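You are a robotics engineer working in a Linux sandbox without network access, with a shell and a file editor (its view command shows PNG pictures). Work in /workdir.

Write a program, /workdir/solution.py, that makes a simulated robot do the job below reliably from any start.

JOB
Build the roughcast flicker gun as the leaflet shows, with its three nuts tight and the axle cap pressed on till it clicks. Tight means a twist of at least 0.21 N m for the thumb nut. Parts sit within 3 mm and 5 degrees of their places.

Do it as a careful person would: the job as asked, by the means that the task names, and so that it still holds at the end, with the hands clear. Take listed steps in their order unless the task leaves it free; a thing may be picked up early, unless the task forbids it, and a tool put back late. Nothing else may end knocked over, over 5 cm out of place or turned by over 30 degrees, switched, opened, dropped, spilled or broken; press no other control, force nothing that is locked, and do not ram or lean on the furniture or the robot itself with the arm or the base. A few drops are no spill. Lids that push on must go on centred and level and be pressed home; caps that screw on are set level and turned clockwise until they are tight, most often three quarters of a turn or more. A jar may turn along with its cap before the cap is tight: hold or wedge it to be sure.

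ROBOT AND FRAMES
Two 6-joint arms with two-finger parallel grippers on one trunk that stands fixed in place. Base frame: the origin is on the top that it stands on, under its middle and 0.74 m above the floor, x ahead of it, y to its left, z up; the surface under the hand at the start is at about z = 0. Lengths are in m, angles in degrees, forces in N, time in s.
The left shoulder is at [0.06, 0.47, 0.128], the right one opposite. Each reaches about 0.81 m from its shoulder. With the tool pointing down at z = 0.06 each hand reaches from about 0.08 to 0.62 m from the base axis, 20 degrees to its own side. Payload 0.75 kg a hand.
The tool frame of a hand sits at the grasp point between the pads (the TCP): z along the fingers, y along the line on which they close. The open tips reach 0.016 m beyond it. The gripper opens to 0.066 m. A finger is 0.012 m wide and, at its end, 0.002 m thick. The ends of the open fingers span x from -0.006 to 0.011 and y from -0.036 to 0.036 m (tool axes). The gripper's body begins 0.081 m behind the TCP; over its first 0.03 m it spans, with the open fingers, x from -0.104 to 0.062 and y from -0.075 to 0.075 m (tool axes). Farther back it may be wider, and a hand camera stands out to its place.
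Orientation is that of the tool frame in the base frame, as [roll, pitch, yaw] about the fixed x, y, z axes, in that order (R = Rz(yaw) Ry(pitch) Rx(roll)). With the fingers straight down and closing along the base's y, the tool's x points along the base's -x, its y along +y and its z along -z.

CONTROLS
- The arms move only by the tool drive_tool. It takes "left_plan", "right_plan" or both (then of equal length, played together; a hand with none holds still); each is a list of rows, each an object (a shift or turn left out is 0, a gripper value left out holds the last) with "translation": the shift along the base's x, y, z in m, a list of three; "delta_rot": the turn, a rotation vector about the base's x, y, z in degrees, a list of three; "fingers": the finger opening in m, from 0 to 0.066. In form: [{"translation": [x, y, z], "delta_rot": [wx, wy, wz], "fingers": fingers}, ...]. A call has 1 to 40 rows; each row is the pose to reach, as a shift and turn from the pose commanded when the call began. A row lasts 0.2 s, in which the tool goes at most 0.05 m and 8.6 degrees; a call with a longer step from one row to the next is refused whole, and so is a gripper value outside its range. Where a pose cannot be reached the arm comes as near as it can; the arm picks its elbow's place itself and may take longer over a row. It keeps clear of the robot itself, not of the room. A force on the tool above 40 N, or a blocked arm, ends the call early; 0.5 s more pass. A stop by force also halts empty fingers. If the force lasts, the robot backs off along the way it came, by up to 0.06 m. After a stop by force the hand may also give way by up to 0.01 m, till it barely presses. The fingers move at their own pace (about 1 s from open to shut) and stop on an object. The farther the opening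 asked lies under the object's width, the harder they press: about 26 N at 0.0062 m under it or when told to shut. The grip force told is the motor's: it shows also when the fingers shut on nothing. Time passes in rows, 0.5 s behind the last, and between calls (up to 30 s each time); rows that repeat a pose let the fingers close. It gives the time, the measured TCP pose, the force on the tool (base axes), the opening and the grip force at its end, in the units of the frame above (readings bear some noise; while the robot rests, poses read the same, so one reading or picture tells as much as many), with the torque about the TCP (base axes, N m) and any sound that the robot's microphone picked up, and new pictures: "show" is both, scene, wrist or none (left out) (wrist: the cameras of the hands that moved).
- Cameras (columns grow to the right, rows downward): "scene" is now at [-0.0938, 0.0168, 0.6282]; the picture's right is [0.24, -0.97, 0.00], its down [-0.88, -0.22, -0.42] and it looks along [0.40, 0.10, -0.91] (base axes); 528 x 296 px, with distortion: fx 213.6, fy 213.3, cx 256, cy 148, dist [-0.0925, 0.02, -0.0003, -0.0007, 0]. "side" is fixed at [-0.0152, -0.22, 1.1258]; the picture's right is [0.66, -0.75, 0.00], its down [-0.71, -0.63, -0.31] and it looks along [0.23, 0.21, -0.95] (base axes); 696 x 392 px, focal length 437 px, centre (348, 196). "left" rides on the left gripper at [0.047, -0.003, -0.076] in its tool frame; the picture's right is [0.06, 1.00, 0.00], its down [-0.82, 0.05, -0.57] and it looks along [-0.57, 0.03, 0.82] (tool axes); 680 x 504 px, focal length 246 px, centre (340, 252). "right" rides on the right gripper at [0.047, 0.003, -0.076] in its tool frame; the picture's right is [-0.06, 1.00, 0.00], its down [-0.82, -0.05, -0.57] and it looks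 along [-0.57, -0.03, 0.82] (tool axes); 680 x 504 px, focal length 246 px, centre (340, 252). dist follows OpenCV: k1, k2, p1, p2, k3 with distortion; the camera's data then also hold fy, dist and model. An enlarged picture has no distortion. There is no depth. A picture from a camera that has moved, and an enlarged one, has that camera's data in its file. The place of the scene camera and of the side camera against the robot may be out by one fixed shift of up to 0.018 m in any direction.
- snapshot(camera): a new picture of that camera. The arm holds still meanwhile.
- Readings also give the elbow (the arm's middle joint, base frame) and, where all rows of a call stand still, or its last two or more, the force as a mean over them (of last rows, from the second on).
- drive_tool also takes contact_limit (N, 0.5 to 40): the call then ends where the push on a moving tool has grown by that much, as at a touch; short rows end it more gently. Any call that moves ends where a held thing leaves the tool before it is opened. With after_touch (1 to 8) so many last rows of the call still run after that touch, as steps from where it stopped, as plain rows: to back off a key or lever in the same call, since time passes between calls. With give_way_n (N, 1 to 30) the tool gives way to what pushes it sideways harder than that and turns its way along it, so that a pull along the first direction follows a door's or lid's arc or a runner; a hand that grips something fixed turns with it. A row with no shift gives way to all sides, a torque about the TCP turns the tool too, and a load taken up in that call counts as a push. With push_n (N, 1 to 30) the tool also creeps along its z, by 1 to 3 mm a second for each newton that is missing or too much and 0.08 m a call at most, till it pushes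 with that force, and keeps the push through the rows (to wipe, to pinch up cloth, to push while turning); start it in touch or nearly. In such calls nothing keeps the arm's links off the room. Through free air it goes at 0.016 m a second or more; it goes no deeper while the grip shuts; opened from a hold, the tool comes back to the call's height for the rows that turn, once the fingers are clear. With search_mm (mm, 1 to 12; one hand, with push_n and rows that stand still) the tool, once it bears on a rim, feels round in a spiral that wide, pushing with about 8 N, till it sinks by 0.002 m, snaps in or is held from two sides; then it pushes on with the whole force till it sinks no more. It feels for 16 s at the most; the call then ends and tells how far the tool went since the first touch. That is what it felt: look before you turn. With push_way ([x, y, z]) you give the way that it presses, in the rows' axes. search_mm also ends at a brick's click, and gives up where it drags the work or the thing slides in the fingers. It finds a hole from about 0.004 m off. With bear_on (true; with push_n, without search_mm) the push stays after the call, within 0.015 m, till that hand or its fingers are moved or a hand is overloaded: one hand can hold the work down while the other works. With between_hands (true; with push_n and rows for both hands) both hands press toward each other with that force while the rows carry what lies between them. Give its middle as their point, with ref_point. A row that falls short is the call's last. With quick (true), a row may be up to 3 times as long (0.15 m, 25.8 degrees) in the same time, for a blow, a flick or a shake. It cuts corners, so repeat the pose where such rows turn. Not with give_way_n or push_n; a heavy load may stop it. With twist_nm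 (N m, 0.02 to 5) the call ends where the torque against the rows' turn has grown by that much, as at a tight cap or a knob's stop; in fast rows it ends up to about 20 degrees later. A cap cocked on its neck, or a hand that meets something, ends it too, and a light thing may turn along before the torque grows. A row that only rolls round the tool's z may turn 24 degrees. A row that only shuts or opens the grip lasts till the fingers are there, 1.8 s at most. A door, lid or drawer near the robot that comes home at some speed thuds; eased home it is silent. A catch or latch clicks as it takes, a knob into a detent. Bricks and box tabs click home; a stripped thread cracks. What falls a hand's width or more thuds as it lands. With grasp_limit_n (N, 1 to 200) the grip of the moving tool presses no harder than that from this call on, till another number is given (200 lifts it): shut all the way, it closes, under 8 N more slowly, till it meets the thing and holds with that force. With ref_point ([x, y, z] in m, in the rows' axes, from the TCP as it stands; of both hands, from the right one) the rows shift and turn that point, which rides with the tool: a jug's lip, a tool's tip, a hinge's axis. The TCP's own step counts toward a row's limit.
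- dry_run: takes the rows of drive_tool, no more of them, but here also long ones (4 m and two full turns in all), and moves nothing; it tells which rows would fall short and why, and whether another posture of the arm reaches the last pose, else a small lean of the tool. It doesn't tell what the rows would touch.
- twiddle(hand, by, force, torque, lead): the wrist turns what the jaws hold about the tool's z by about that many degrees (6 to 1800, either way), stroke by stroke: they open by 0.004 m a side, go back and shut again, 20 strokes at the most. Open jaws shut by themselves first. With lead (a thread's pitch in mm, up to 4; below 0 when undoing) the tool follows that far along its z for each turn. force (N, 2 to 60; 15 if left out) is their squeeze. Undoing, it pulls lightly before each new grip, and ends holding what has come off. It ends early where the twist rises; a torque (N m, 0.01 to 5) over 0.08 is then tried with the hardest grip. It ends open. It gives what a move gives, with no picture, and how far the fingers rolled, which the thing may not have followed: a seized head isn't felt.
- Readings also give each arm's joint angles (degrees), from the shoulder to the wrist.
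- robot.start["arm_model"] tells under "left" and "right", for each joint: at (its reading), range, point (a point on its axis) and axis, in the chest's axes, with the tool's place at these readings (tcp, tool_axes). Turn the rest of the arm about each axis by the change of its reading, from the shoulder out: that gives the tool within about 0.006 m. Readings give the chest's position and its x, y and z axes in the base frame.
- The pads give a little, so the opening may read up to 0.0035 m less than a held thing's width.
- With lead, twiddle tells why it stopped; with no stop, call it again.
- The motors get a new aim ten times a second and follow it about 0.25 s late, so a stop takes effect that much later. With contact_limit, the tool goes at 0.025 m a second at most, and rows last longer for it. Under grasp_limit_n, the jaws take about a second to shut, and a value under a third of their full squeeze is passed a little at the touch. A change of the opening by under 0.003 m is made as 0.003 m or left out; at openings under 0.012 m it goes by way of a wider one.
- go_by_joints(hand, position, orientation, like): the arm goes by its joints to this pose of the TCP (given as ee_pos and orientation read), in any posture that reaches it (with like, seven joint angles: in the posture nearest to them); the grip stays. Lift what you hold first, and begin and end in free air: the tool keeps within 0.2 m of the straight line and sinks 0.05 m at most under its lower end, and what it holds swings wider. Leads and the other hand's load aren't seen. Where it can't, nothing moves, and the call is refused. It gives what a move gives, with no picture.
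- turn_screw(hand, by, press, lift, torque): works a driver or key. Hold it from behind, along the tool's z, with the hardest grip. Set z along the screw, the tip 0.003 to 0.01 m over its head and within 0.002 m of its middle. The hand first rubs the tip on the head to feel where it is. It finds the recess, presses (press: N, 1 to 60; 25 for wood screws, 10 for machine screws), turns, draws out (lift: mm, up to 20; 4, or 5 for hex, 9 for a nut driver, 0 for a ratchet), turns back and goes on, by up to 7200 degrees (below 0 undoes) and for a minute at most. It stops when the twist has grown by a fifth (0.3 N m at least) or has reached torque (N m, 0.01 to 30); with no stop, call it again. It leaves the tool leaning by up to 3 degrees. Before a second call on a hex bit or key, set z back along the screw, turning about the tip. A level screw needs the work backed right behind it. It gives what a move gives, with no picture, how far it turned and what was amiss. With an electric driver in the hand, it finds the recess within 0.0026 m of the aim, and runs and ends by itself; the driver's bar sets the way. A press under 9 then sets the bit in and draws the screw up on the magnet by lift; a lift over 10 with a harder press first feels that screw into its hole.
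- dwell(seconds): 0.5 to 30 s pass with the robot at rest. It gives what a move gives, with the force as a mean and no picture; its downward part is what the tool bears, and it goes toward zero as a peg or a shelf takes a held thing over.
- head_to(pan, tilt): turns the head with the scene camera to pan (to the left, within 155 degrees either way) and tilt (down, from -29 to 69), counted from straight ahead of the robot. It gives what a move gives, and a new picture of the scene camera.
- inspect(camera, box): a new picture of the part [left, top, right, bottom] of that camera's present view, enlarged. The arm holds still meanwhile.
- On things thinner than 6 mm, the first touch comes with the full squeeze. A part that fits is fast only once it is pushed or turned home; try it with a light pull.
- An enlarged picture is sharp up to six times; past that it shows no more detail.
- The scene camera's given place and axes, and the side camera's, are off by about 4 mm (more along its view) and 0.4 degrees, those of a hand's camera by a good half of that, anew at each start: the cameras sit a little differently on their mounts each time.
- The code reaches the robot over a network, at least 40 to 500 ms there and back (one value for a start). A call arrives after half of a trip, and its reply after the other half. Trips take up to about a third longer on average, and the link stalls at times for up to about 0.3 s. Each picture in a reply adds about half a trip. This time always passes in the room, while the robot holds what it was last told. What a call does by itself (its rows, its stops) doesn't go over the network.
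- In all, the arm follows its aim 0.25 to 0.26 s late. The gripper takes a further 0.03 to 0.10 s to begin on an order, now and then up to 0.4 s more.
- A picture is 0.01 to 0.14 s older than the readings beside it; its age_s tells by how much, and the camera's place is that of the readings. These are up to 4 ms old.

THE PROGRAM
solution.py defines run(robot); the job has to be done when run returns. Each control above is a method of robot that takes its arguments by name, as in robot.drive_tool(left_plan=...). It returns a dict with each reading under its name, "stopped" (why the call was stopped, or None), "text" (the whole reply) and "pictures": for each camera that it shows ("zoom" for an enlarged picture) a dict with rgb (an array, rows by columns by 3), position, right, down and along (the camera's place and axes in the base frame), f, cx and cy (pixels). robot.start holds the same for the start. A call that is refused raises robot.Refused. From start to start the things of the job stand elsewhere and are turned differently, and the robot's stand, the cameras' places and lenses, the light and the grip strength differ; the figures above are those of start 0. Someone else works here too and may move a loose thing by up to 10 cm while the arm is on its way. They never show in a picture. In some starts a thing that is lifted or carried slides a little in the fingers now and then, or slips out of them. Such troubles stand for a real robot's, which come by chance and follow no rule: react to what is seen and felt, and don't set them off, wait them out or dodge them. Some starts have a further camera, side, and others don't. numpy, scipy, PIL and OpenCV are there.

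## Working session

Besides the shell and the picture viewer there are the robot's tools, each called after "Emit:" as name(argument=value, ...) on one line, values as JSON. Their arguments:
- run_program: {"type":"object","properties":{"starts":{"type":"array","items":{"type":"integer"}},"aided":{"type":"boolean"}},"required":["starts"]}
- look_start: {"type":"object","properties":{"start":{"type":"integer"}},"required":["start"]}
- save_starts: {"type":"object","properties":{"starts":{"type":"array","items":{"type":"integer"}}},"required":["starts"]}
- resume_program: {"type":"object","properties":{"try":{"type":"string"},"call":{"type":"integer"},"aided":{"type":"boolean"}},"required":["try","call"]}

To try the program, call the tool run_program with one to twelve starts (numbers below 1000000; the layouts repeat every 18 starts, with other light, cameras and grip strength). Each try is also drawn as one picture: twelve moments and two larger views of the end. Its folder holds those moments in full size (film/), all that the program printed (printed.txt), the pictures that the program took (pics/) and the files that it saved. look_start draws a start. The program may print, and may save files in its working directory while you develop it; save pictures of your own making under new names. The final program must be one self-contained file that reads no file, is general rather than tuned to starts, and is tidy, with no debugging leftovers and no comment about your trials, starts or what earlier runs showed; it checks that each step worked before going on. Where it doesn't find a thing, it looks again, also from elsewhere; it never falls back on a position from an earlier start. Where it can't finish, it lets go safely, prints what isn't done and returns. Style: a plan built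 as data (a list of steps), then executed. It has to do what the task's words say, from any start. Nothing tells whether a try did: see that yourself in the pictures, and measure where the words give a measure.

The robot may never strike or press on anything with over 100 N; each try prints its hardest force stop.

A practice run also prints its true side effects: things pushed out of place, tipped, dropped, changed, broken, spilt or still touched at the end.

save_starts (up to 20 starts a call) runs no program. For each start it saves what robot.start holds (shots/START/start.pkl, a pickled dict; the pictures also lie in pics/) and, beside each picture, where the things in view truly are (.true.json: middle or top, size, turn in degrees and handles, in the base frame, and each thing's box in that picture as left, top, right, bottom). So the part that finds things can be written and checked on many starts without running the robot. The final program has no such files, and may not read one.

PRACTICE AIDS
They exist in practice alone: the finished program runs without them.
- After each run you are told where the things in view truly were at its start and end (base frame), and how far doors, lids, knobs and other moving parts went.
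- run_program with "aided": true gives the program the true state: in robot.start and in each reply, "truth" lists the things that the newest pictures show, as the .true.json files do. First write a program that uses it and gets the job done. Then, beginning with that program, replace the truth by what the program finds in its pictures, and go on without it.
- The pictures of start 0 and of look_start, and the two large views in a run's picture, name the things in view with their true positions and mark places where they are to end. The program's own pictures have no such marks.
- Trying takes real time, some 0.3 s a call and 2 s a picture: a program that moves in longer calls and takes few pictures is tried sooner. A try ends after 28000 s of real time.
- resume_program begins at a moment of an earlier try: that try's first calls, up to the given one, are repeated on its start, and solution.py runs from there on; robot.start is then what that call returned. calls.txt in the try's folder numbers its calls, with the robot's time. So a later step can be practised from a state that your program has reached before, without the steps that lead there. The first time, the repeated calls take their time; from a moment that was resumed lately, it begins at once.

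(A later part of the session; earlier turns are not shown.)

```bash
cd /workdir && cat src/i_worker.py src/j_job.py
```

```text
# ---------------------------------------------------------------- looking, taking and letting go

GATE = np.array([0.9, 1.0, 0.8, 0.9, -0.9, 1.2])
FULL_GRIP, FIRM_GRIP, LIGHT_GRIP = 200, 23, 14
STANDS = [(STAND, shift(*at[:2])) for at in SHOULDER.values()]


def apart(kind, a, b):
    """How far two poses of a part differ: the shift, and the turn as far as it shows."""
    middle = SHAPES[kind].middle
    spin = wrap(yaw_of(inv(a) @ b), GRIPS[kind].symmetry) if GRIPS[kind].symmetry > 30 else 0
    return norm(apply(a, middle) - apply(b, middle)), max(abs(spin), tilt_of(inv(a) @ b))


class Worker:
    """Finds parts, takes them and puts them down.

    `held` tells for an arm what it holds, and where in its tool frame. `clues` tells where a kind of part last
    went missing, `hints` where the head saw something like it, and `ghosts` which finds came to nothing.
    """

    def __init__(self, robot):
        self.rig = Rig(robot)
        self.arms, self.held, self.clues, self.hints, self.ghosts = list(self.rig.arms.values()), {}, {}, {}, []
        self.bench = Bench(self.arms, [Thing('post', np.eye(4))], [high for _, high in TABLE])

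    def part(self, arm):
        return arm.tool @ self.held[arm][1]

    def carry(self, arm, pose):
        """The tool's pose that brings what it holds to a pose."""
        return pose @ inv(self.held[arm][1])

    def load(self, arm):
        """The points that ride on an arm's tool."""
        if arm not in self.held:
            return hand_points(arm.width)
        thing, place = self.held[arm]
        return np.r_[hand_points(arm.width), apply(place, thing.shape.skin[::3])]

    def covers(self, arm, *ignored):
        for holder, (thing, _) in self.held.items():
            thing.pose = self.part(holder)
        return arm.body() + [t.body for t in self.bench.things if t not in ignored and t.kind not in ('post', 'leaflet')]

    def travel(self, arm, goal):
        """Goes round everything to a pose or a posture."""
        goal = arm.flaws.solve(goal) if goal.ndim == 2 else goal
        if np.isnan(goal).any():
            raise Trouble('the %s arm cannot reach a pose' % arm.side)
        arm.regain()
        arm.play(self.bench.space(arm).route(arm.goal, goal, self.load(arm)), 45, rest=1)

    def park(self, *arms):
        for arm in arms:
            if abs(arm.goal - self.rig.rest(arm.side)).max() > 1:
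                self.travel(arm, self.rig.rest(arm.side))

    def rise(self, arm):
        """Draws the hand and its load up, clear of the gun if they are near it."""
        tool, points = arm.tool, apply(arm.tool, self.load(arm))
        near = points[norm(points[:, :2] - self.bench.frame.pose[:2, 3], axis=1) < 130]
        height = max(AXLE_TOP + 12 - near[:, 2].min(initial=np.inf), 120 - tool[2, 3], 15)
        goal = shift(z=height) @ tool
        if arm not in self.held:
            goal = arm.leant(shift(*-tool[:3, 2] * 10) @ shift(z=-10) @ goal)
        arm.move(goal, 15, free=False, rest=1)

    def look_around(self):
        self.park(*self.arms)
        self.locate_gun(self.arms[0])
        self.hints = survey(self.rig.overview(), self.bench.things, STANDS, self.ghosts)

    def forget(self, thing, pose):
        self.bench.things.remove(thing)
        self.clues[thing.kind] = apply(pose, thing.shape.middle)[:2]

    def disown(self, thing):
        self.forget(thing, thing.pose)
        self.ghosts.append(thing)

    def search(self, kind):
        """Looks for a part from the hands, first near its last place and where the head cannot see."""
        bodies = STANDS + [t.body for t in self.bench.things]
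        spots = table_points(20).reshape(-1, 3) + (0, 0, 5)
        reach = np.min([norm(spots[:, :2] - at[:2], axis=1) for at in SHOULDER.values()], 0)
        spots = spots[(reach > GUARD_RADIUS) & (reach < 680) & (norm(spots, axis=1) > 70)]
        worth = 1.03 - np.mean([self.rig.head_view(self.rig.lens).clear(spots + d, bodies) for d in circle(10, 0, n=4)], 0)
        worth *= np.where((abs(spots[:, :2] - (350, 0)) < (290, 470)).all(1), 1, 0.05)
        for known, radius, weight in (self.clues, 150, 1), (self.hints, 40, 30):
            worth += weight * np.exp(-(norm(spots[:, :2] - known.get(kind, np.inf), axis=1) / radius) ** 2)
        places = []
        for arm, x, y, swing in itertools.product(self.arms, range(100, 600, 80), range(-80, 681, 80), (-50, 0, 50)):
            q = self.rig.posture(arm.side, x, y, 215, swing, 10 if x < 400 else 25)
            if q[2] > 30 and self.bench.space(arm).gap(q, hand_points(OPEN)) >= 20:
                view = arm.glance(q)
                seen = view.clear(spots, bodies + arm.jaws(arm.flaws.tool(q), OPEN), 20)
                places.append((arm, q, seen & (unit(view.pose[:3, 3] - spots)[:, 2] > 0.72)))
        for _ in range(10):
            arm, q, seen = max(places, key=lambda place: worth @ place[2])
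            worth[seen] *= 0.02
            self.park(*(other for other in self.arms if other is not arm))
            arm.grip(OPEN)
            self.travel(arm, q)
            survey(arm.overview(), self.bench.things, STANDS + arm.jaws(), self.ghosts)
            TRACE('search', kind, arm.side, arm.tool)
            if self.bench.all('loose', kind):
                return
        self.ghosts.clear()
        raise Trouble('no %s is to be seen' % kind)

    def sight(self, arm, thing, doubt, spot=None, wide=None, rivals=()):
        """Fits a thing in a wide picture of the hand's camera and in one enlarged on it, or on a spot of it.

        Rivals are other poses that it may have. What is loose has to rest on the table.
        """
        views, covers, doubt = [wide or arm.look()], self.covers(arm, thing), np.array(doubt)
        loose = thing.state == 'loose'

        def seek():
            near, far = (fit(thing.shape, thing.pose, doubt * k, views, covers, spot) for k in (1, 3))
            return far if far.merit > near.merit + 0.05 else near

        def rating(found):
            return found.merit - 0.15 * loose * abs(thing.shape.bottom(found.pose) - thing.shape.bottom(thing.pose))

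        rough = seek()
        points = thing.shape.hull if spot is None else np.r_[circle(14, -10), circle(14, 8)] + spot
        points = apply(rough.pose if rough.likely else thing.pose, points)
        if views[0].shows(points).mean() > 0.3:
            views.append(arm.look(points))
        if thing.kind == 'hood':
            views.append(self.rig.head_look(points))
        found = best_of(seek(), fit(thing.shape, rough.pose, np.minimum(doubt, 6 * rough.spread + 0.3), views, covers, spot))
        aside = apply(found.pose - thing.pose, thing.shape.middle)[:2] * (loose and found.likely)
        for pose in rivals if loose or not found.sure else ():
            pose, steep = shift(*aside) @ pose, abs(pose[2, :3])
            spread = np.r_[2.5 - 2 * steep, 0.7 + 8 * steep] if loose else np.array((3, 3, 3, 6, 6, doubt[5]))
            other = fit(thing.shape, fit(thing.shape, pose, spread, views, covers).pose, spread / 3, views, covers)
            if (other.sure or loose and other.likely) and rating(other) > rating(found) + 0.08:
                found = other
        TRACE('sight', thing, found, views, covers)
        return found

    def locate_gun(self, arm):
        """Lets the head see whether the gun has slid, and seeks it on the whole table if it is gone."""
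        gun = self.bench.all('fitted')
        mark, covers = (self.bench.all('fitted', 'plate') + [self.bench.frame])[0], self.covers(arm, *gun)

        def near(pose, *doubts):
            for d in doubts:
                riders = [(t.shape, pose @ inv(mark.pose) @ t.pose) for t in gun if t is not mark]
                found = fit(mark.shape, pose, (d, d, 0.3, 0.05, 0.05, d / 1.5), [view], covers + riders)
                pose = found.pose
            return found

        view = self.rig.head_look(apply(mark.pose, mark.shape.hull))
        found = best_of(near(mark.pose, 2), near(mark.pose, 8, 2))
        TRACE('sight', mark, found, [view], self.covers(arm, mark))
        if not found.likely:
            view, rests = self.rig.overview(), [upright(0, 0, mark.pose[2, 3], yaw) for yaw in ANY_WAY]
            finds = [near(T, 5, 2) for T in itertools.islice(scan(view, mark.kind, rests, 5, [], covers), 3)]
            found = best_of(found, *(f for f in finds if f.sure and f.seen > 0.4))
            TRACE('gun sought', found.pose, found.merit, found.seen)
        if found.likely:
            self.bench.shift_gun(mark.pose, found.pose)

    def take(self, hold):
        arm, thing = hold.arm, hold.thing
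        self.park(*(other for other in self.arms if other is not arm))
        thing.pose, thing.girth = hold.pose, hold.width
        arm.grip(min(hold.width + 26, OPEN))
        self.travel(arm, hold.backing @ thing.pose @ hold.grip)
        standing = 4, 4, 0.8, 0.4, 0.4, YAW_DOUBT.get(thing.kind, 3)
        found = self.sight(arm, thing, (3, 3, 3, 2, 2, standing[5]) if thing.askew else standing, rivals=thing.tumbles())
        if not found.likely:
            self.disown(thing)
            raise Trouble('the %s is not where it was' % thing.kind)
        spin = yaw_of(inv(hold.pose) @ found.pose)
        thing.pose = found.pose @ turn('z', wrap(spin, GRIPS[thing.kind].symmetry) - spin)
        if max(apart(thing.kind, hold.pose, found.pose)) > 9:
            raise Moved('the %s has moved' % thing.kind)
        aim = tool = thing.pose @ hold.grip
        for gain in (0.8, 0.6, 0):
            arm.move(shift(*hold.backing[:3, 3] * 0.4) @ aim, 12)
            arm.move(aim, 8, free=False, rest=1)
            miss = untwist(inv(tool) @ arm.tool)[:3]
            TRACE('at grip', gain, miss)
            if abs(miss[::2]).max() < 2.5:
                break
            aim = aim @ shift(*-gain * np.clip(miss, -5, 5))
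        if norm((arm.tool - tool)[:3, 3]) > 6.5:
            raise Trouble('the hand does not get to the %s' % thing.kind)
        arm.grip(0, grasp_limit_n=FULL_GRIP)
        TRACE('shut', arm.width, untwist(inv(tool) @ arm.tool))
        if not -4.5 < arm.width - hold.width < 4.5:
            arm.grip(min(max(arm.width, hold.width) + 20, OPEN))
            raise Trouble('the fingers did not close on the %s' % thing.kind)
        thing.state, self.held[arm] = 'held', (thing, inv(arm.tool) @ thing.pose)
        arm.move(shift(z=LIFT) @ tool, 12, rest=1)
        if thing.shape.bottom(hold.pose) > 20:
            self.rise(arm)
        try:
            self.inspect_held(arm)
        except Trouble:
            if thing.shape.bottom(hold.pose) < 10 and arm.width > 0.5 * hold.width:
                arm.move(tool, 6, free=False, contact_limit=12)
                self.release(arm, found.pose, 'loose')
            raise

    def inspect_held(self, arm, wide=None):
        """Sees how a part sits in the hand; tells whether that is much as it was thought."""
        thing, place = self.held[arm]
        if arm.width < 0.6 * thing.girth - 2:
            raise Lost('the %s is not in the hand' % thing.kind)
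        slid = [arm.tool @ pivoted(place, angle) for angle in range(-48, 49, 12)]
        slid += [shift(z=-sunk) @ arm.tool @ place for sunk in (10, 20, 30) if thing.shape.high[2] > 2 * sunk]
        found = self.sight(arm, thing, (1.5, 1.5, 1.5, 2, 2, GRIPS[thing.kind].play), wide=wide, rivals=slid)
        if not found.likely:
            raise Trouble('the %s is not seen in the hand' % thing.kind)
        self.held[arm] = thing, inv(arm.tool) @ found.pose
        TRACE('in hand', arm.width, untwist(inv(place) @ self.held[arm][1]))
        return max(apart(thing.kind, place, self.held[arm][1])) < 5

    def release(self, arm, pose, state):
        thing = self.held.pop(arm)[0]
        thing.pose, thing.state = pose, state
        arm.grip(thing.girth + 12)

    def put_down(self, arm, place):
        """Puts the held part on the table."""
        thing = self.held[arm][0]
        self.travel(arm, self.carry(arm, shift(z=30) @ place))
        with contextlib.suppress(Trouble):
            self.inspect_held(arm)
        arm.move(self.carry(arm, shift(z=10) @ place), 8, free=False)
        arm.move(self.carry(arm, shift(z=-3) @ place), 4, free=False, rest=1)
        self.release(arm, place, 'loose')
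        self.rise(arm)
        found = self.sight(arm, thing, (2, 2, 1, 0.5, 0.5, GRIPS[thing.kind].play), rivals=thing.tumbles())
        if found.likely:
            thing.pose = found.pose

    def free_hands(self):
        """Brings both arms to rest with nothing in them."""
        for arm in self.arms:
            if abs(arm.goal - self.rig.rest(arm.side)).max() > 1:
                self.rise(arm)
            if arm in self.held:
                self.put_down(arm, self.bench.place_for(arm, *self.held[arm], self.load(arm)))
        self.park(*self.arms)
# ---------------------------------------------------------------- the job

TIGHT, SNUG, ATTEMPTS = 0.32, 0.26, 16
NUT_OPENING, NUT_GATE = 52, GATE * (0.4, 1, 1, 0.4, 1, 1)


class Job(Worker):
    """The actions that the steps of the plan name."""

    def __init__(self, robot):
        super().__init__(robot)
        self.whim = 0.0

    @property
    def clicked(self):
        return 'snap' in self.rig.heard or 'click' in self.rig.heard

    def do(self, step):
        upset = False
        for attempt in range(ATTEMPTS):
            try:
                self.whim = min(attempt, 8)
                if upset and self.bench.all('fitted'):
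                    self.free_hands()
                    self.look_around()
                return getattr(self, step.action)(step)
            except Exception as trouble:
                print('%s: %s' % (step.name, trouble))
                TRACE('TROUBLE', step.name, trouble)
                upset = not isinstance(trouble, Moved)
                if isinstance(trouble, Lost):
                    self.forget_held()
        raise Trouble('it failed %d times' % ATTEMPTS)

    def forget_held(self):
        for arm in list(self.held):
            self.forget(self.held[arm][0], self.part(arm))
            del self.held[arm]

    def get_ready(self, step):
        view = self.rig.prepare()
        self.bench.walls = find_walls(view)
        survey(view, self.bench.things, STANDS)
        if not self.bench.all('fitted'):
            raise Trouble('the frame is not to be seen')

    def find(self, step):
        """Makes sure that a loose part of a kind is known: the head looks again, and then the hands do."""
        if not self.bench.all('loose', step.kind):
            self.look_around()
        if not self.bench.all('loose', step.kind):
            self.search(step.kind)

    def stage(self, step):
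        """Moves a part aside now if the gun would be in the way of taking it when its turn comes."""
        turn_of = next(k for k, s in enumerate(PLAN) if s.kind == step.kind and s.action == 'mount')
        self.find(step)
        later = self.bench.ahead([s for s in PLAN[:turn_of] if s.action == 'mount'])
< truncated lines 310-353 >
...self.bench.seat(step, hold.spin))
        if step.guide is None:
            self.travel(arm, hover)
            return self.inspect_held(arm)
        if step.guide == 'shaft':
            guide = self.bench.all('fitted', 'shaft')[0]
            spot, doubt = (0, 0, SHAFT_TOP - BASE_TOP), (1.5, 1.5, 0.5, 0.3, 0.3, 4)
        elif step.guide == 'frame':
            guide, spot, doubt = self.bench.frame, (*step.at, step.mouths[0]), (2, 2, 0.5, 0.1, 0.1, 1)
        else:
            guide = Thing(step.guide, self.bench.frame.pose @ shift(*step.at))
            spot, doubt = (0, 0, step.top), (1.5, 1.5, 0.5, 0.01, 0.01, 0.01)
        ring = apply(guide.pose, np.r_[circle(10, 0, n=8), circle(10, -12, n=8)] + spot)
        space, load, options = self.bench.space(arm), self.load(arm), []
        for radius, angle in itertools.product((0, 20, 35, 50, 70, 100), range(0, 360, 30)):
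            tool = shift(*polar(radius, angle)) @ hover
            cost = strain(arm, [tool]) + radius / 25 + 5 * sum(norm((tool - other)[:3, 3]) < 30 for other in shunned)
            if cost < np.inf:
                seen = arm.glance(arm.flaws.solve(tool)).clear(ring, arm.jaws(tool) + [(thing.shape, tool @ place)], 25)
                options.append((cost - 12 * seen.mean(), tool))
        tool = next((T for _, T in sorted(options, key=lambda o: o[0]) if space.gap(arm.flaws.solve(T), load) > 10), hover)
        self.travel(arm, tool)
        shunned.append(tool)
        wide = arm.look()
        steady = self.inspect_held(arm, wide)
        found = self.sight(arm, guide, doubt, spot, wide)
        old, new = guide.pose @ shift(*spot), found.pose @ shift(*spot)
        if found.likely and guide.kind == 'shaft':
            self.bench.shift_gun(shift(*old[:3, 3]), shift(*new[:3, 3]))
            guide.pose = found.pose
        elif found.likely:
            self.bench.shift_gun(old, new)
        return steady and found.likely and norm((new - old)[:2, 3]) < 3.3 and abs(yaw_of(inv(old) @ new)) < 4.5

    def enter(self, arm, mouth, wiggle, free):
        """Lowers the held part through a mouth. Where it meets the rim it wiggles and tries again.

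        A free part is sent deeper each time; one that is on its guide already is stirred round instead.
        """
        def at(z, aside=(0, 0), roll=0):
            return arm.flaws.solve(self.carry(arm, shift(*aside, z) @ mouth)) + (0, 0, 0, 0, 0, wiggle * roll)

        for depth in (7, 9.5, 12) if free else (7, 7, 7):
            ways = [[at(1), at(-3), at(1 - depth)], [at(-depth, roll=s) for s in (1, -1, 1, -1, 0)]]
            for radius in () if free else (3, 4, 5):
                ways.append([at(-6, polar(radius, 45 * k), (-1) ** k) for k in range(9)] + [at(-7)])
            arm.play([at(13) - GATE] * free + [at(13), at(9), at(5)], free=free)
            TRACE('above', untwist(inv(mouth) @ self.part(arm)))
            for way in ways:
                arm.play(way, free=False)
                TRACE('peck', untwist(inv(mouth) @ self.part(arm)), arm.force)
                if (self.part(arm) - mouth)[2, 3] < -3.5 - (not free):
                    return True
            arm.play([at(4), at(14)], free=False)
        return False

    def lower(self, arm, seat, drop, mouth):
        """Lets the held part down its guide to a height over its seat; tells whether it is safely on."""
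        for _ in range(2):
            reply = arm.move(self.carry(arm, shift(z=drop - 1) @ seat), 5, free=False, contact_limit=12)
            TRACE('down', untwist(inv(seat) @ self.part(arm)), arm.force, reply['stopped'])
            miss = (self.part(arm) - seat)[:3, 3]
            if miss[2] < drop + 4 or not reply['stopped']:
                break
        return miss[2] < max(drop + 6, mouth - seat[2, 3] - 12) and norm(miss[:2]) < 4.5

    def thread(self, step, hold):
        """Brings the held part over its guide and down it. Gives the seat."""
        arm, shunned = hold.arm, []
        for _ in range(5):
            self.locate_gun(arm)
            if not any(self.find_guide(step, hold, shunned) for _ in range(3)):
                continue
            seat = self.bench.seat(step, hold.spin)
            arm.move(self.carry(arm, shift(z=step.top + 12 - step.seat) @ seat), 15)
            mouths = raised(seat, np.subtract(step.mouths, step.seat))
            if all(self.enter(arm, mouth, step.wiggle, k == 0) for k, mouth in enumerate(mouths)):
                seat = upright(*seat[:3, 3], yaw_of(self.bench.frame.pose) + hold.spin)
                if self.lower(arm, seat, hold.drop, step.mouths[-1]):
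                    return seat
            arm.move(self.carry(arm, shift(z=step.top + HOVER - step.seat) @ seat), 10, free=False)
        raise Trouble('it does not go on')

    def mount(self, step):
        hold = self.pick(step)
        arm, self.rig.heard = hold.arm, ''
        try:
            seat, placed = self.thread(step, hold), True
        except Lost:
            seat, placed = self.bench.seat(step, hold.spin), False
        if placed and step.kind == 'cap':
            self.push(arm, self.carry(arm, seat), 33)
        self.release(arm, seat, 'fitted')
        self.rise(arm)
        self.check_seat(step, arm, hold, placed)

    def check_seat(self, step, arm, hold, placed):
        """Sees that a part is on its seat. One that was placed there and cannot be made out must not turn up elsewhere."""
        thing = hold.thing
        seat, hanging = thing.pose, raised(thing.pose, np.arange(12, step.top - step.seat, 10))
        found = self.sight(arm, thing, (1, 1, 2, 0.5, 0.5, GRIPS[step.kind].play), rivals=hanging)
        miss = (found.pose - seat)[:3, 3]
        TRACE('seated', step.name, apart(step.kind, seat, found.pose), found.merit)
        if found.likely and norm(miss) < 6:
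            if found.sure and step.kind in ('shaft', 'nut', 'cap'):
                thing.pose = found.pose
        elif found.sure and miss[2] > 6:
            thing.pose, thing.state = found.pose, 'loose'
            raise Trouble('the %s hangs above its seat' % step.kind)
        else:
            self.forget(thing, hold.pose)
            self.look_around()
            if not placed or sum(t.kind == step.kind for t in self.bench.things) == LOOKS[step.kind].count:
                raise Trouble('the %s is not on its seat' % step.kind)
            self.bench.things.append(thing)

    def push(self, arm, tool, depth):
        """Pushes the cap down from a pose of the tool, harder and harder, till it clicks."""
        for z in range(4, depth, 4):
            last = self.clicked
            reply = arm.play([arm.flaws.solve(shift(z=-z) @ tool)], 3, free=False)
            TRACE('press', z, untwist(inv(tool) @ arm.tool), arm.force, self.rig.heard)
            if last or reply['stopped']:
                break
        arm.move(tool, 8, free=False)

    def over(self, point, height):
        """The arm that stands most upright over a point of the gun, and its tool's pose that far above the point."""
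        options = []
        for arm in self.arms:
            heading = np.degrees(np.arctan2(*(point - SHOULDER[arm.side])[1::-1]))
            tool = arm.leant(shift(*point) @ pointing(heading) @ shift(z=-height), height)
            options.append((180 - tilt_of(tool) + strain(arm, [tool]) + abs(arm.tool - tool)[:3, 3].max() / 200, arm, tool))
        return min(options, key=lambda o: o[0])[1:]

    def press(self, step):
        """Presses the cap with the shut fingertips, unless it has clicked already."""
        if self.clicked:
            return
        cap = self.bench.all('fitted', 'cap')[0]
        arm, tool = self.over(apply(cap.pose, (0, 0, cap.shape.high[2])), 16)
        tool = tool @ shift(x=-3)
        self.park(*(other for other in self.arms if other is not arm))
        self.travel(arm, arm.leant(shift(z=25) @ tool))
        arm.grip(0)
        arm.move(shift(z=4) @ tool, 6, rest=1)
        self.push(arm, tool, 45)
        self.rise(arm)
        if not self.clicked:
            raise Trouble('no click was heard')

    def straddle(self, arm, nut, roll):
        """Sets the open fingers round a nut on its rod, the wrist's axis through it and as upright as the reach allows."""
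        arm.play([arm.goal], fingers=NUT_OPENING, rest=1, free=False)
        arm.play([arm.goal - NUT_GATE], free=False)
        arm.regain()
        arm.roll(roll - NUT_GATE[5] - arm.goal[5])
        found = self.sight(arm, nut, (1.5, 1.5, 1.5, 0.2, 0.2, 7))
        if found.likely:
            self.bench.shift_gun(shift(*nut.pose[:3, 3]), shift(*found.pose[:3, 3]))
            nut.pose = upright(*found.pose[:3, 3], yaw_of(found.pose))
        posture = np.r_[arm.flaws.solve(self.nut_grip(arm, nut))[:5], roll]
        for _ in range(3):
            arm.play([posture - NUT_GATE, posture], rest=1)
            TRACE('regrip', untwist(inv(arm.flaws.tool(posture)) @ arm.tool)[:3], 180 - tilt_of(arm.tool))
            if norm((arm.tool - arm.flaws.tool(posture))[:3, 3]) < 2.5:
                break

    @staticmethod
    def clasp(arm, squeeze):
        arm.grip(0, grasp_limit_n=squeeze)
        if abs(arm.width - GRIPS['nut'].width) > 4.5:
            raise Trouble('the fingers did not close on the nut')

    @staticmethod
    def nut_grip(arm, nut):
        middle = apply(nut.pose, (0, 0, 9))
        heading = np.degrees(np.arctan2(*(middle - SHOULDER[arm.side])[1::-1]))
        tool = arm.leant(shift(*middle) @ pointing(heading) @ shift(z=-9.5), 9.5)
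        return tool @ shift(z=(tilt_of(tool) - 180) / 5)

    def screw(self, step):
        """Runs a nut down with whole strokes of the wrist, then tightens it till it is found tight, or twice snug."""
        rod_top = apply(self.bench.frame.pose, (*step.at, ROD_TOP))
        nut = min(self.bench.all('fitted', 'nut'), key=lambda t: norm(t.pose[:3, 3] - rod_top))
        arm, idle, twists, last = self.over(rod_top, 0)[0], [], [0], np.inf
        self.park(*(other for other in self.arms if other is not arm))
        arm.grip(NUT_OPENING)
        self.travel(arm, arm.leant(shift(z=45) @ self.nut_grip(arm, nut)))
        arm.move(self.nut_grip(arm, nut), 10, free=False)
        try:
            for _ in range(16):
                self.straddle(arm, nut, -165)
                height, usual = nut.pose[2, 3] - step.seat, np.median(idle or [0.1])
                near, stalled, last = height < 1.8 * PITCH, last - height < 0.3 * PITCH, height
                self.clasp(arm, FIRM_GRIP if near else LIGHT_GRIP)
                if self.stroke(arm, nut, near, usual) and not stalled:
                    idle.append(arm.torque)
                elif near:
                    twists.append(self.tighten(arm, nut, usual))
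                    if twists[-1] > TIGHT or min(twists[-2:]) > SNUG:
                        print('%s: it bears %.2f N m' % (step.name, twists[-1]))
                        return
        finally:
            arm.grip(NUT_OPENING)
            self.rise(arm)
        raise Trouble('the nut does not get tight')

    @staticmethod
    def stroke(arm, nut, near, idle):
        """Turns the wrist to its end, bit by bit near the nut's seat; tells whether the nut ran freely."""
        for end in range(-110, 166, 55) if near else [165]:
            start = arm.q[5]
            reply = arm.roll(end - arm.goal[5], 8.5 if near else 23.5, twist_nm=0.16 if near else 0.35)
            nut.pose = nut.pose @ turn('z', start - arm.q[5])
            TRACE('stroke', arm.q[5], arm.torque, arm.width, arm.force, bool(reply['stopped']))
            if abs(arm.width - GRIPS['nut'].width) > 4.5:
                raise Trouble('the nut slid out of the fingers')
            if reply['stopped'] or arm.torque > idle + 0.16:
                return False
        return True

    def tighten(self, arm, nut, idle):
        """Turns by small steps with the hardest grip; gives the twist that the nut bore, beyond the idle one."""
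        self.straddle(arm, nut, -35)
        self.clasp(arm, FULL_GRIP)
        twists = []
        for _ in range(14):
            arm.roll(4)
            twists.append(arm.torque - idle)
            TRACE('tighten', '%.2f' % arm.torque)
            if min(twists[-2:]) > TIGHT and len(twists) > 1:
                return min(twists[-2:])
        return sorted(twists)[-3]

    def finish(self, step):
        self.park(*self.arms)

    def let_go(self):
            self.free_hands()
        for arm in list(self.held):
                arm.move(shift(z=-apply(arm.tool, self.load(arm))[:, 2].min()) @ arm.tool, 5, free=False, contact_limit=8)
                self.release(arm, self.part(arm), 'loose')
                self.rise(arm)


AXLE, ON_SHAFT, ON_ROD = (0, 0), ('shaft', AXLE_TOP, [SHAFT_TOP]), ('rod', ROD_TOP, [ROD_TOP])
PLAN = [
    Step('calibrate and look over the table', 'get_ready'),
    *(Step('find the ' + kind, 'find', kind) for kind in ('shaft', 'bar', 'handle', 'hood')),
    Step('bring the crank within reach', 'stage', 'crank'),
    Step('square shaft', 'mount', 'shaft', AXLE, 4, 'frame', AXLE_TOP, [AXLE_TOP]),
    Step('first wheel', 'mount', 'wheel', AXLE, 7, *ON_SHAFT),
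    Step('first spacer', 'mount', 'spacer', AXLE, 25, *ON_SHAFT),
    Step('second wheel', 'mount', 'wheel', AXLE, 37, *ON_SHAFT),
    Step('second spacer', 'mount', 'spacer', AXLE, 55, *ON_SHAFT),
    Step('third wheel', 'mount', 'wheel', AXLE, 67, *ON_SHAFT),
    Step('third spacer', 'mount', 'spacer', AXLE, 85, *ON_SHAFT),
    Step('fourth wheel', 'mount', 'wheel', AXLE, 97, *ON_SHAFT),
    Step('handle', 'mount', 'handle', ROD_A, 4, 'frame', ROD_TOP, [ROD_TOP, THREAD_END]),
    Step('flicker bar', 'mount', 'bar', PIN_D, 4, 'frame', PIN_TOP + 20, [PIN_TOP]),
    Step('hood', 'mount', 'hood', AXLE, 4, None, AXLE_TOP, [ROD_TOP, THREAD_END], wiggle=1.2),
    Step('upper plate', 'mount', 'plate', AXLE, 117, None, AXLE_TOP, [SHAFT_TOP, ROD_TOP], wiggle=2),
    Step('set on the first nut', 'mount', 'nut', ROD_A, 129, *ON_ROD),
    Step('tighten the first nut', 'screw', 'nut', ROD_A, 121),
    Step('set on the second nut', 'mount', 'nut', ROD_B, 129, *ON_ROD),
    Step('tighten the second nut', 'screw', 'nut', ROD_B, 121),
    Step('set on the third nut', 'mount', 'nut', ROD_C, 129, *ON_ROD),
    Step('tighten the third nut', 'screw', 'nut', ROD_C, 121),
    Step('crank', 'mount', 'crank', AXLE, 143, *ON_SHAFT),
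    Step('axle cap', 'mount', 'cap', AXLE, 160, 'axle', AXLE_TOP, [AXLE_TOP]),
    Step('press the cap home', 'press'),
    Step('take the hands away', 'finish'),
]


def run(robot):
    job = Job(robot)
    for k, step in enumerate(PLAN):
        try:
            job.do(step)
        except Exception as trouble:
            job.let_go()
            print('Stopped at "%s": %s. Not done: %s.' % (step.name, trouble, ', '.join(s.name for s in PLAN[k:])))
            return
    print('The flicker gun is built.')
```

```bash
cd /workdir && sed -n 55,105p src/j_job.py; cat src/b_parts.py; cat /tmp/body.py; cat dev/logger.py; cat dev/full.py; cat dev/drop.py
```

```text
        """Moves a part aside now if the gun would be in the way of taking it when its turn comes."""
        turn_of = next(k for k, s in enumerate(PLAN) if s.kind == step.kind and s.action == 'mount')
        self.find(step)
        later = self.bench.ahead([s for s in PLAN[:turn_of] if s.action == 'mount'])
        for thing in self.bench.all('loose', step.kind):
            hold = Holds(later, thing).toward(later.seat(PLAN[turn_of]), PLAN[turn_of].top)
            if not hold or hold.cost > 5:
                self.bring(thing, PLAN[turn_of], later, hold.cost if hold else np.inf)

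    def bring(self, thing, step, later, limit):
        way = self.bench.detour(thing, step, later, limit, self.whim)
        TRACE('detour', thing.kind, limit, way and (way[0].arm.side, way[0].cost, way[1]))
        if way:
            self.take(way[0])
            self.put_down(way[0].arm, way[1])
        return bool(way)

    def pick(self, step):
        """Takes a part for a step; one that no single hold brings to its seat is first put somewhere handier."""
        def best_hold():
            seat = self.bench.seat(step)
            holds = [Holds(self.bench, t, self.whim).toward(seat, step.top) for t in self.bench.all('loose', step.kind)]
            return min(filter(None, holds), key=lambda hold: hold.cost, default=None)

        self.find(step)
        hold = best_hold()
        for _ in range(3):
            thing, cost = (hold.thing, hold.cost) if hold else (self.bench.all('loose', step.kind)[0], np.inf)
            if cost < 5 + self.whim or not self.bring(thing, step, self.bench, cost):
                break
            hold = best_hold()
        if not hold:
            self.disown(thing)
            self.search(step.kind)
            raise Moved('there is no way to take it')
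        TRACE('==', step.name, hold.arm.side, hold.cost, hold.thing.pose, hold.grip, hold.spin, hold.drop)
        self.take(hold)
        return hold

    def find_guide(self, step, hold, shunned):
        """Looks at the held part, and at the tip that it is to go over from a place where nothing hides that.

        Tells whether both are where they were thought to be; a surprise has to be borne out by another look.
        """
        arm, (thing, place) = hold.arm, self.held[hold.arm]
        if tilt_of(hold.grip @ place) > 15:
            raise Trouble('the %s has turned in the fingers' % thing.kind)
        hover = self.carry(arm, shift(z=step.top + HOVER - step.seat) @ self.bench.seat(step, hold.spin))
        if step.guide is None:
            self.travel(arm, hover)
            return self.inspect_held(arm)
# ---------------------------------------------------------------- the kit and the hand

ROD_A, ROD_B, ROD_C, PIN_D = (-85.2, 75.0), (19.0, 71.1), (80.1, -73.6), (59.0, 12.1)
BASE_TOP, PIN_TOP, THREAD_END, ROD_TOP, SHAFT_TOP, AXLE_TOP = 4.0, 115.2, 117.0, 137.2, 160.0, 169.0
PITCH = 1.25
OUTLINE = np.concatenate([polar(r, np.arange(a, b + 1, 15)) + at for at, r, a, b in (
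    (ROD_A, 19.9, 90, 195), ((0, 0), 76, 210, 255), (ROD_C, 13.8, 270, 360),
    ((81.8, 30), 12.1, 0, 60), (ROD_B, 13.8, 60, 90))])
HOOD_WALL = np.r_[polar(66.1, np.linspace(75, 270, 27)), [(40, -66.1), (80, -66.1)]]


def rod(at, radius, top, tip, taper, foot=BASE_TOP):
    return lathe([(0, foot), (radius, foot), (radius, top - taper), (tip, top), (0, top)], at, 16)


def keyed_hub(radius, height):
    return [square(14.8, 0), circle(radius, 0), circle(radius, height), square(14.8, height)]


def taper(*sections):
    """A loft through rectangles (x0, x1, y0, y1, z), z rising."""
    rings = [level([(x0, y0), (x1, y0), (x1, y1), (x0, y1)], z) for x0, x1, y0, y1, z in sections]
    return [np.tile(rings[0].mean(0), (4, 1))] + rings + [np.tile(rings[-1].mean(0), (4, 1))]


RODS = [rod((0, 0), 4, AXLE_TOP, 2.55, 2.2), rod(PIN_D, 3, PIN_TOP, 1.58, 4.6)] + [
    rod(at, 4, ROD_TOP, 3.05, 1.8) for at in (ROD_A, ROD_B, ROD_C)]
SHAPES = {
    'frame': Shape([slab(OUTLINE, 0, BASE_TOP)] + RODS),
    'shaft': Shape([[circle(4.6, 0), circle(13, 0), circle(13, 3), square(13.6, 3), square(13.6, 155.8),
                     circle(4.6, 155.8)]]),
    'wheel': Shape([keyed_hub(16, 18), tube(51, 16, 0, 8, n=24)], drawn=1),
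    'spacer': Shape([tube(15, 10.3, 0, 12, n=24)]),
    'handle': Shape([lathe([(4.55, 0), (12, 0), (14.7, 28), (15.6, 56.3), (14.7, 84.6), (12, 112.6), (4.55, 112.6)],
                           n=24)]),
    'bar': Shape([tube(6.8, 3.4, 0, 111, n=24)]),
    'hood': Shape([strip(HOOD_WALL, 1.8, 0, 113)] + [tube(7.5, 4.7, 0, 113, at, 16) for at in (ROD_B, ROD_C)]),
    'plate': Shape([slab(OUTLINE, 0, 4), tube(18, 10.7, 4, 26, n=24)] + [
        lathe([(4.8, 0), (5.3, 0), (5.3, 4.01), (4.8, 4.02)], at, 16) for at in (ROD_A, ROD_B, ROD_C)]),
    'nut': Shape([lathe([(4.45, 0), (8, 0), (8, 4), (14, 4), (14, 14), (4.45, 14)], n=12)]),
    'rod': Shape([rod((0, 0), 4, ROD_TOP, 3.05, 1.8, 121)]),
    'axle': Shape([rod((0, 0), 4, AXLE_TOP, 2.55, 2.2, SHAFT_TOP)]),
    'crank': Shape([keyed_hub(15.05, 16), box(13, 73, -7.85, 7.85, 0, 7.4),
                    lathe([(0, 7.4), (6, 7.4), (6, 13.8), (10.9, 18.8), (10.9, 46), (9.4, 50), (0, 50)], (65.6, 0), 20)]),
    'cap': Shape([lathe([(0, 12), (4, 12), (4, 0), (10, 0), (10, 13), (6, 15), (0, 16)], n=24)]),
    'rack': Shape([box(-27.5, 27.5, -100, 100, 0, 14)] + [lathe([(0, 14), (3, 14), (3, 44), (0, 44)], (0, y), 8)
                                                       for y in (-65, 0, 65)], drawn=1),
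    'leaflet': Shape([taper((0, 8, -212, 212, 0), (149, 157, -212, 212, 257))], gap=8),
    'post': Shape([lathe([(0, 0), (52, 0), (52, 62), (34, 70), (34, 110), (0, 120)], n=16),
                   taper((-24, 24, -24, 24, 110), (-150, -100, -24, 24, 500))], gap=8),
}

FINGER = (-28, 33, 7, 28, -55), (-22.5, 19.5, 5.9, 23, -40), (-1.6, 8.1, 0, 2, 16)
FINGER_FOOT = -24, 24, -4, 30, -81, -55
FINGERS = (Shape([taper(*FINGER), box(*FINGER_FOOT)], drawn=1),
           Shape([taper(*[(x0, x1, -y1, -y0, z) for x0, x1, y0, y1, z in FINGER]),
                  box(*FINGER_FOOT[:2], -FINGER_FOOT[3], -FINGER_FOOT[2], *FINGER_FOOT[4:])], drawn=1))
PALM = Shape([box(-27, 27, -78, 78, -112, -79), box(24, 65, -15, 15, -98, -68), box(-35, 35, -39, 39, -215, -112),
              taper((-78, -24, -33, 33, -143), (-115, -24, -33, 33, -110), (-107, -82, -33, 33, -80))], gap=7)
THROAT = Shape([box(-18, 18, -18, 18, -72, -70)], gap=4)
LIMB = Shape([box(-38, 38, -38, 38, -30, 330)])
STAND = Shape([lathe([(0, 0), (112, 0), (112, 22), (75, 70), (75, 190), (0, 190)], n=12)])
def go(r):
    now=r.dwell(seconds=0.5)
    if now['time_s']>700:
        job=load_state(r,'/workdir/runs/042_start79/state_s16.pkl'); DEV['base']=436
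        for arm in job.arms: arm.read(now); arm.halted(); arm.regain()
        job.bench.things[:]=[t for t in job.bench.things if t.kind!='hood']
        steps(job,16,17)
    else:
        r.start=dict(now,pictures={s:r.snapshot(camera=s)['pictures'][s] for s in ('left','right')})
        job=Job(r); steps(job,0,6)
import pickle,time,traceback,os
np.set_printoptions(precision=2,suppress=True,linewidth=200)
class Logged:
    def __init__(s,r): s._r=r; s.start=r.start; s.Refused=r.Refused; s.log=[]; s.tag=''; s.last=r.start
    def __getattr__(s,n):
        if n.startswith('_'): raise AttributeError(n)
        def f(**kw):
            t=time.time(); r=getattr(s._r,n)(**kw); s.log.append((n,s.tag,kw,{k:v for k,v in r.items() if k!='pictures'},time.time()-t))
            if 'time_s' in r: s.last=r
            return r
        return f
    def save(s): pickle.dump(({k:v for k,v in s.start.items() if k!='pictures'},s.log),open('log.pkl','wb'))
DEV={'n':0,'base':0}
OUT=open('trace.txt','w')
def fmt(a):
    if isinstance(a,(float,np.floating)): return '%.2f'%a
    if isinstance(a,np.ndarray) and a.shape==(4,4): return '<%.1f %.1f %.1f y%.1f t%.1f>'%(*a[:3,3],yaw_of(a),tilt_of(a))
    if isinstance(a,tuple): return '('+' '.join(fmt(x) for x in a)+')'
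    return str(a)
def pack(v): return (cv2.imencode('.jpg',v.rgb,[cv2.IMWRITE_JPEG_QUALITY,97,cv2.IMWRITE_JPEG_SAMPLING_FACTOR,cv2.IMWRITE_JPEG_SAMPLING_FACTOR_444])[1],v.pose,v.f,v.cx,v.cy)
def named(covers):
    names={id(v):k for k,v in SHAPES.items()}; names.update({id(FINGERS[0]):'f0',id(FINGERS[1]):'f1',id(STAND):'stand',id(PALM):'palm',id(LIMB):'limb'})
    return [(names[id(s)],T) for s,T in covers]
def TRACE(what,*a):
    r=DEV['r']; head='%d %.0fs'%(len(r.log)+DEV['base'],r.last['time_s'])
    if what=='sight':
        thing,found,views,covers=a; DEV['n']+=1
        os.makedirs('sights',exist_ok=True)
        pickle.dump(dict(kind=thing.kind,guess=thing.pose,pose=found.pose,views=[pack(v) for v in views],covers=named(covers)),open('sights/%03d.pkl'%DEV['n'],'wb'))
        print(head,'sight#%d'%DEV['n'],thing.kind,fmt(found.pose),'d',untwist(inv(thing.pose)@found.pose).round(1),'m %.2f/%.2f seen %.2f'%(found.score,found.firm,found.seen),file=OUT,flush=True)
    else: print(head,what,*[fmt(x) for x in a],file=OUT,flush=True)
survey0=survey
def survey(view,things,covers,ghosts=()):
    before=[(t.kind,t.pose,t.state) for t in things]; old=list(things); DEV['n']+=1; os.makedirs('sights',exist_ok=True)
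    pickle.dump(dict(view=pack(view),things=before,covers=named(covers)),open('sights/%03d_survey.pkl'%DEV['n'],'wb'))
    hints=survey0(view,things,covers,ghosts)
    TRACE('survey#%d'%DEV['n'],'gone',*[(t.kind,t.pose) for t in old if t not in things],'new',*[(t.kind,t.pose) for t in things if t not in old],'missing',[k for k,l in LOOKS.items() if sum(t.kind==k for t in things)<l.count],hints)
    return hints
def save_state(job,name):
    r=DEV['r']; rig=job.rig; call=len(r.log)+DEV['base']; b=job.bench
    d=dict(call=call,head=rig.head_flaw,lens=rig.lens,walls=b.walls,things=[{k:v for k,v in t.__dict__.items() if k!='shape'} for t in b.things],
        arms={s:dict({k:v for k,v in a.__dict__.items() if k not in('rig','flaws')},values=a.flaws.values) for s,a in rig.arms.items()},
        held={a.side:(b.things.index(t),p) for a,(t,p) in job.held.items()},start={'pictures':{k:dict(v,rgb=np.zeros_like(v['rgb'])) for k,v in r.start['pictures'].items()}},
        job={k:v for k,v in job.__dict__.items() if k not in('rig','bench','arms','held','ghosts')})
    import gzip
    pickle.dump(d,gzip.open('state_%s.pkl'%name,'wb',1)); TRACE('STATE',name,call)
def load_state(r,path):
    import gzip
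    d=pickle.load(gzip.open(path,'rb')); DEV['base']=d['call']
    now=r.start; r.start=dict(now,pictures=d['start']['pictures'])
    job=Job.__new__(Job); d['job'].pop('clicked',0); d['job'].setdefault('clues',{}); d['job'].setdefault('hints',{}); d['job'].setdefault('ghosts',[]); job.__dict__.update(d['job']); rig=job.rig=Rig.__new__(Rig); rig.robot=r; rig.heard=''; rig.lens=d['lens']; rig.head_flaw=d['head']; rig.arms={}
    for s,v in d['arms'].items():
        a=Arm.__new__(Arm); a.flaws=Flaws(s,v.pop('values')); a.__dict__.update(v); a.rig=rig; rig.arms[s]=a
    job.arms=list(rig.arms.values()); job.bench=Bench(job.arms,[],d['walls'])
    for v in d['things']: t=Thing(v['kind'],v['pose']); t.__dict__.update(v); job.bench.things.append(t)
    job.held={rig.arms[s]:(job.bench.things[i],p) for s,(i,p) in d['held'].items()}
    if 'time_s' not in r.last: r.last=dict(time_s=0)
    DEV['job']=job
    return job
def steps(job,first=0,last=99):
    DEV['job']=job
    for k in range(first,min(last+1,len(PLAN))):
        DEV['k']=k; job.do(PLAN[k]); save_state(job,'s%d'%k); DEV['r'].save()
    print('DONE')
def run(robot):
    r=DEV['r']=Logged(robot); t=time.time()
    try: go(r)
    except Exception as e:
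        print('step',DEV.get('k'),repr(e)); traceback.print_exc(file=OUT)
        if 'job' in DEV: save_state(DEV['job'],'crash')
    finally: r.save(); OUT.flush(); print('wall %.0f cpu %.0f calls %d'%(time.time()-t,time.process_time(),len(r.log)))
def go(r): steps(Job(r))
GROUPS=[('shaft','spacer','plate','cap'),('bar','wheel','nut','crank'),('handle','hood','nut','cap')]
def go(r):
    seed=int(abs(r.start['left_ee_pos'][0])*1e4+abs(r.start['right_ee_pos'][1])*1e4+r.start['pictures']['left']['rgb'].sum())
    rng=np.random.default_rng(seed); todo=set(GROUPS[seed%3]); job=Job(r); call=job.rig.call
    def hooked(name,**kw):
        for arm,(thing,_) in job.held.items():
            rows=kw.get(arm.side+'_plan')
            if rows and len(rows)>=12 and thing.kind in todo and PLAN[DEV['k']].action=='mount' and np.linalg.norm(rows[-1]['translation'])>0.12:
                k=int(rng.integers(0,0.35*len(rows))); todo.remove(thing.kind)
                rows[k]['fingers']=(arm.width+12)/1000; rows[k+5]['fingers']=0.0
                TRACE('TROUBLE (test drop)',thing.kind,k,len(rows))
        return call(name,**kw)
    job.rig.call=hooked
    steps(job)
```

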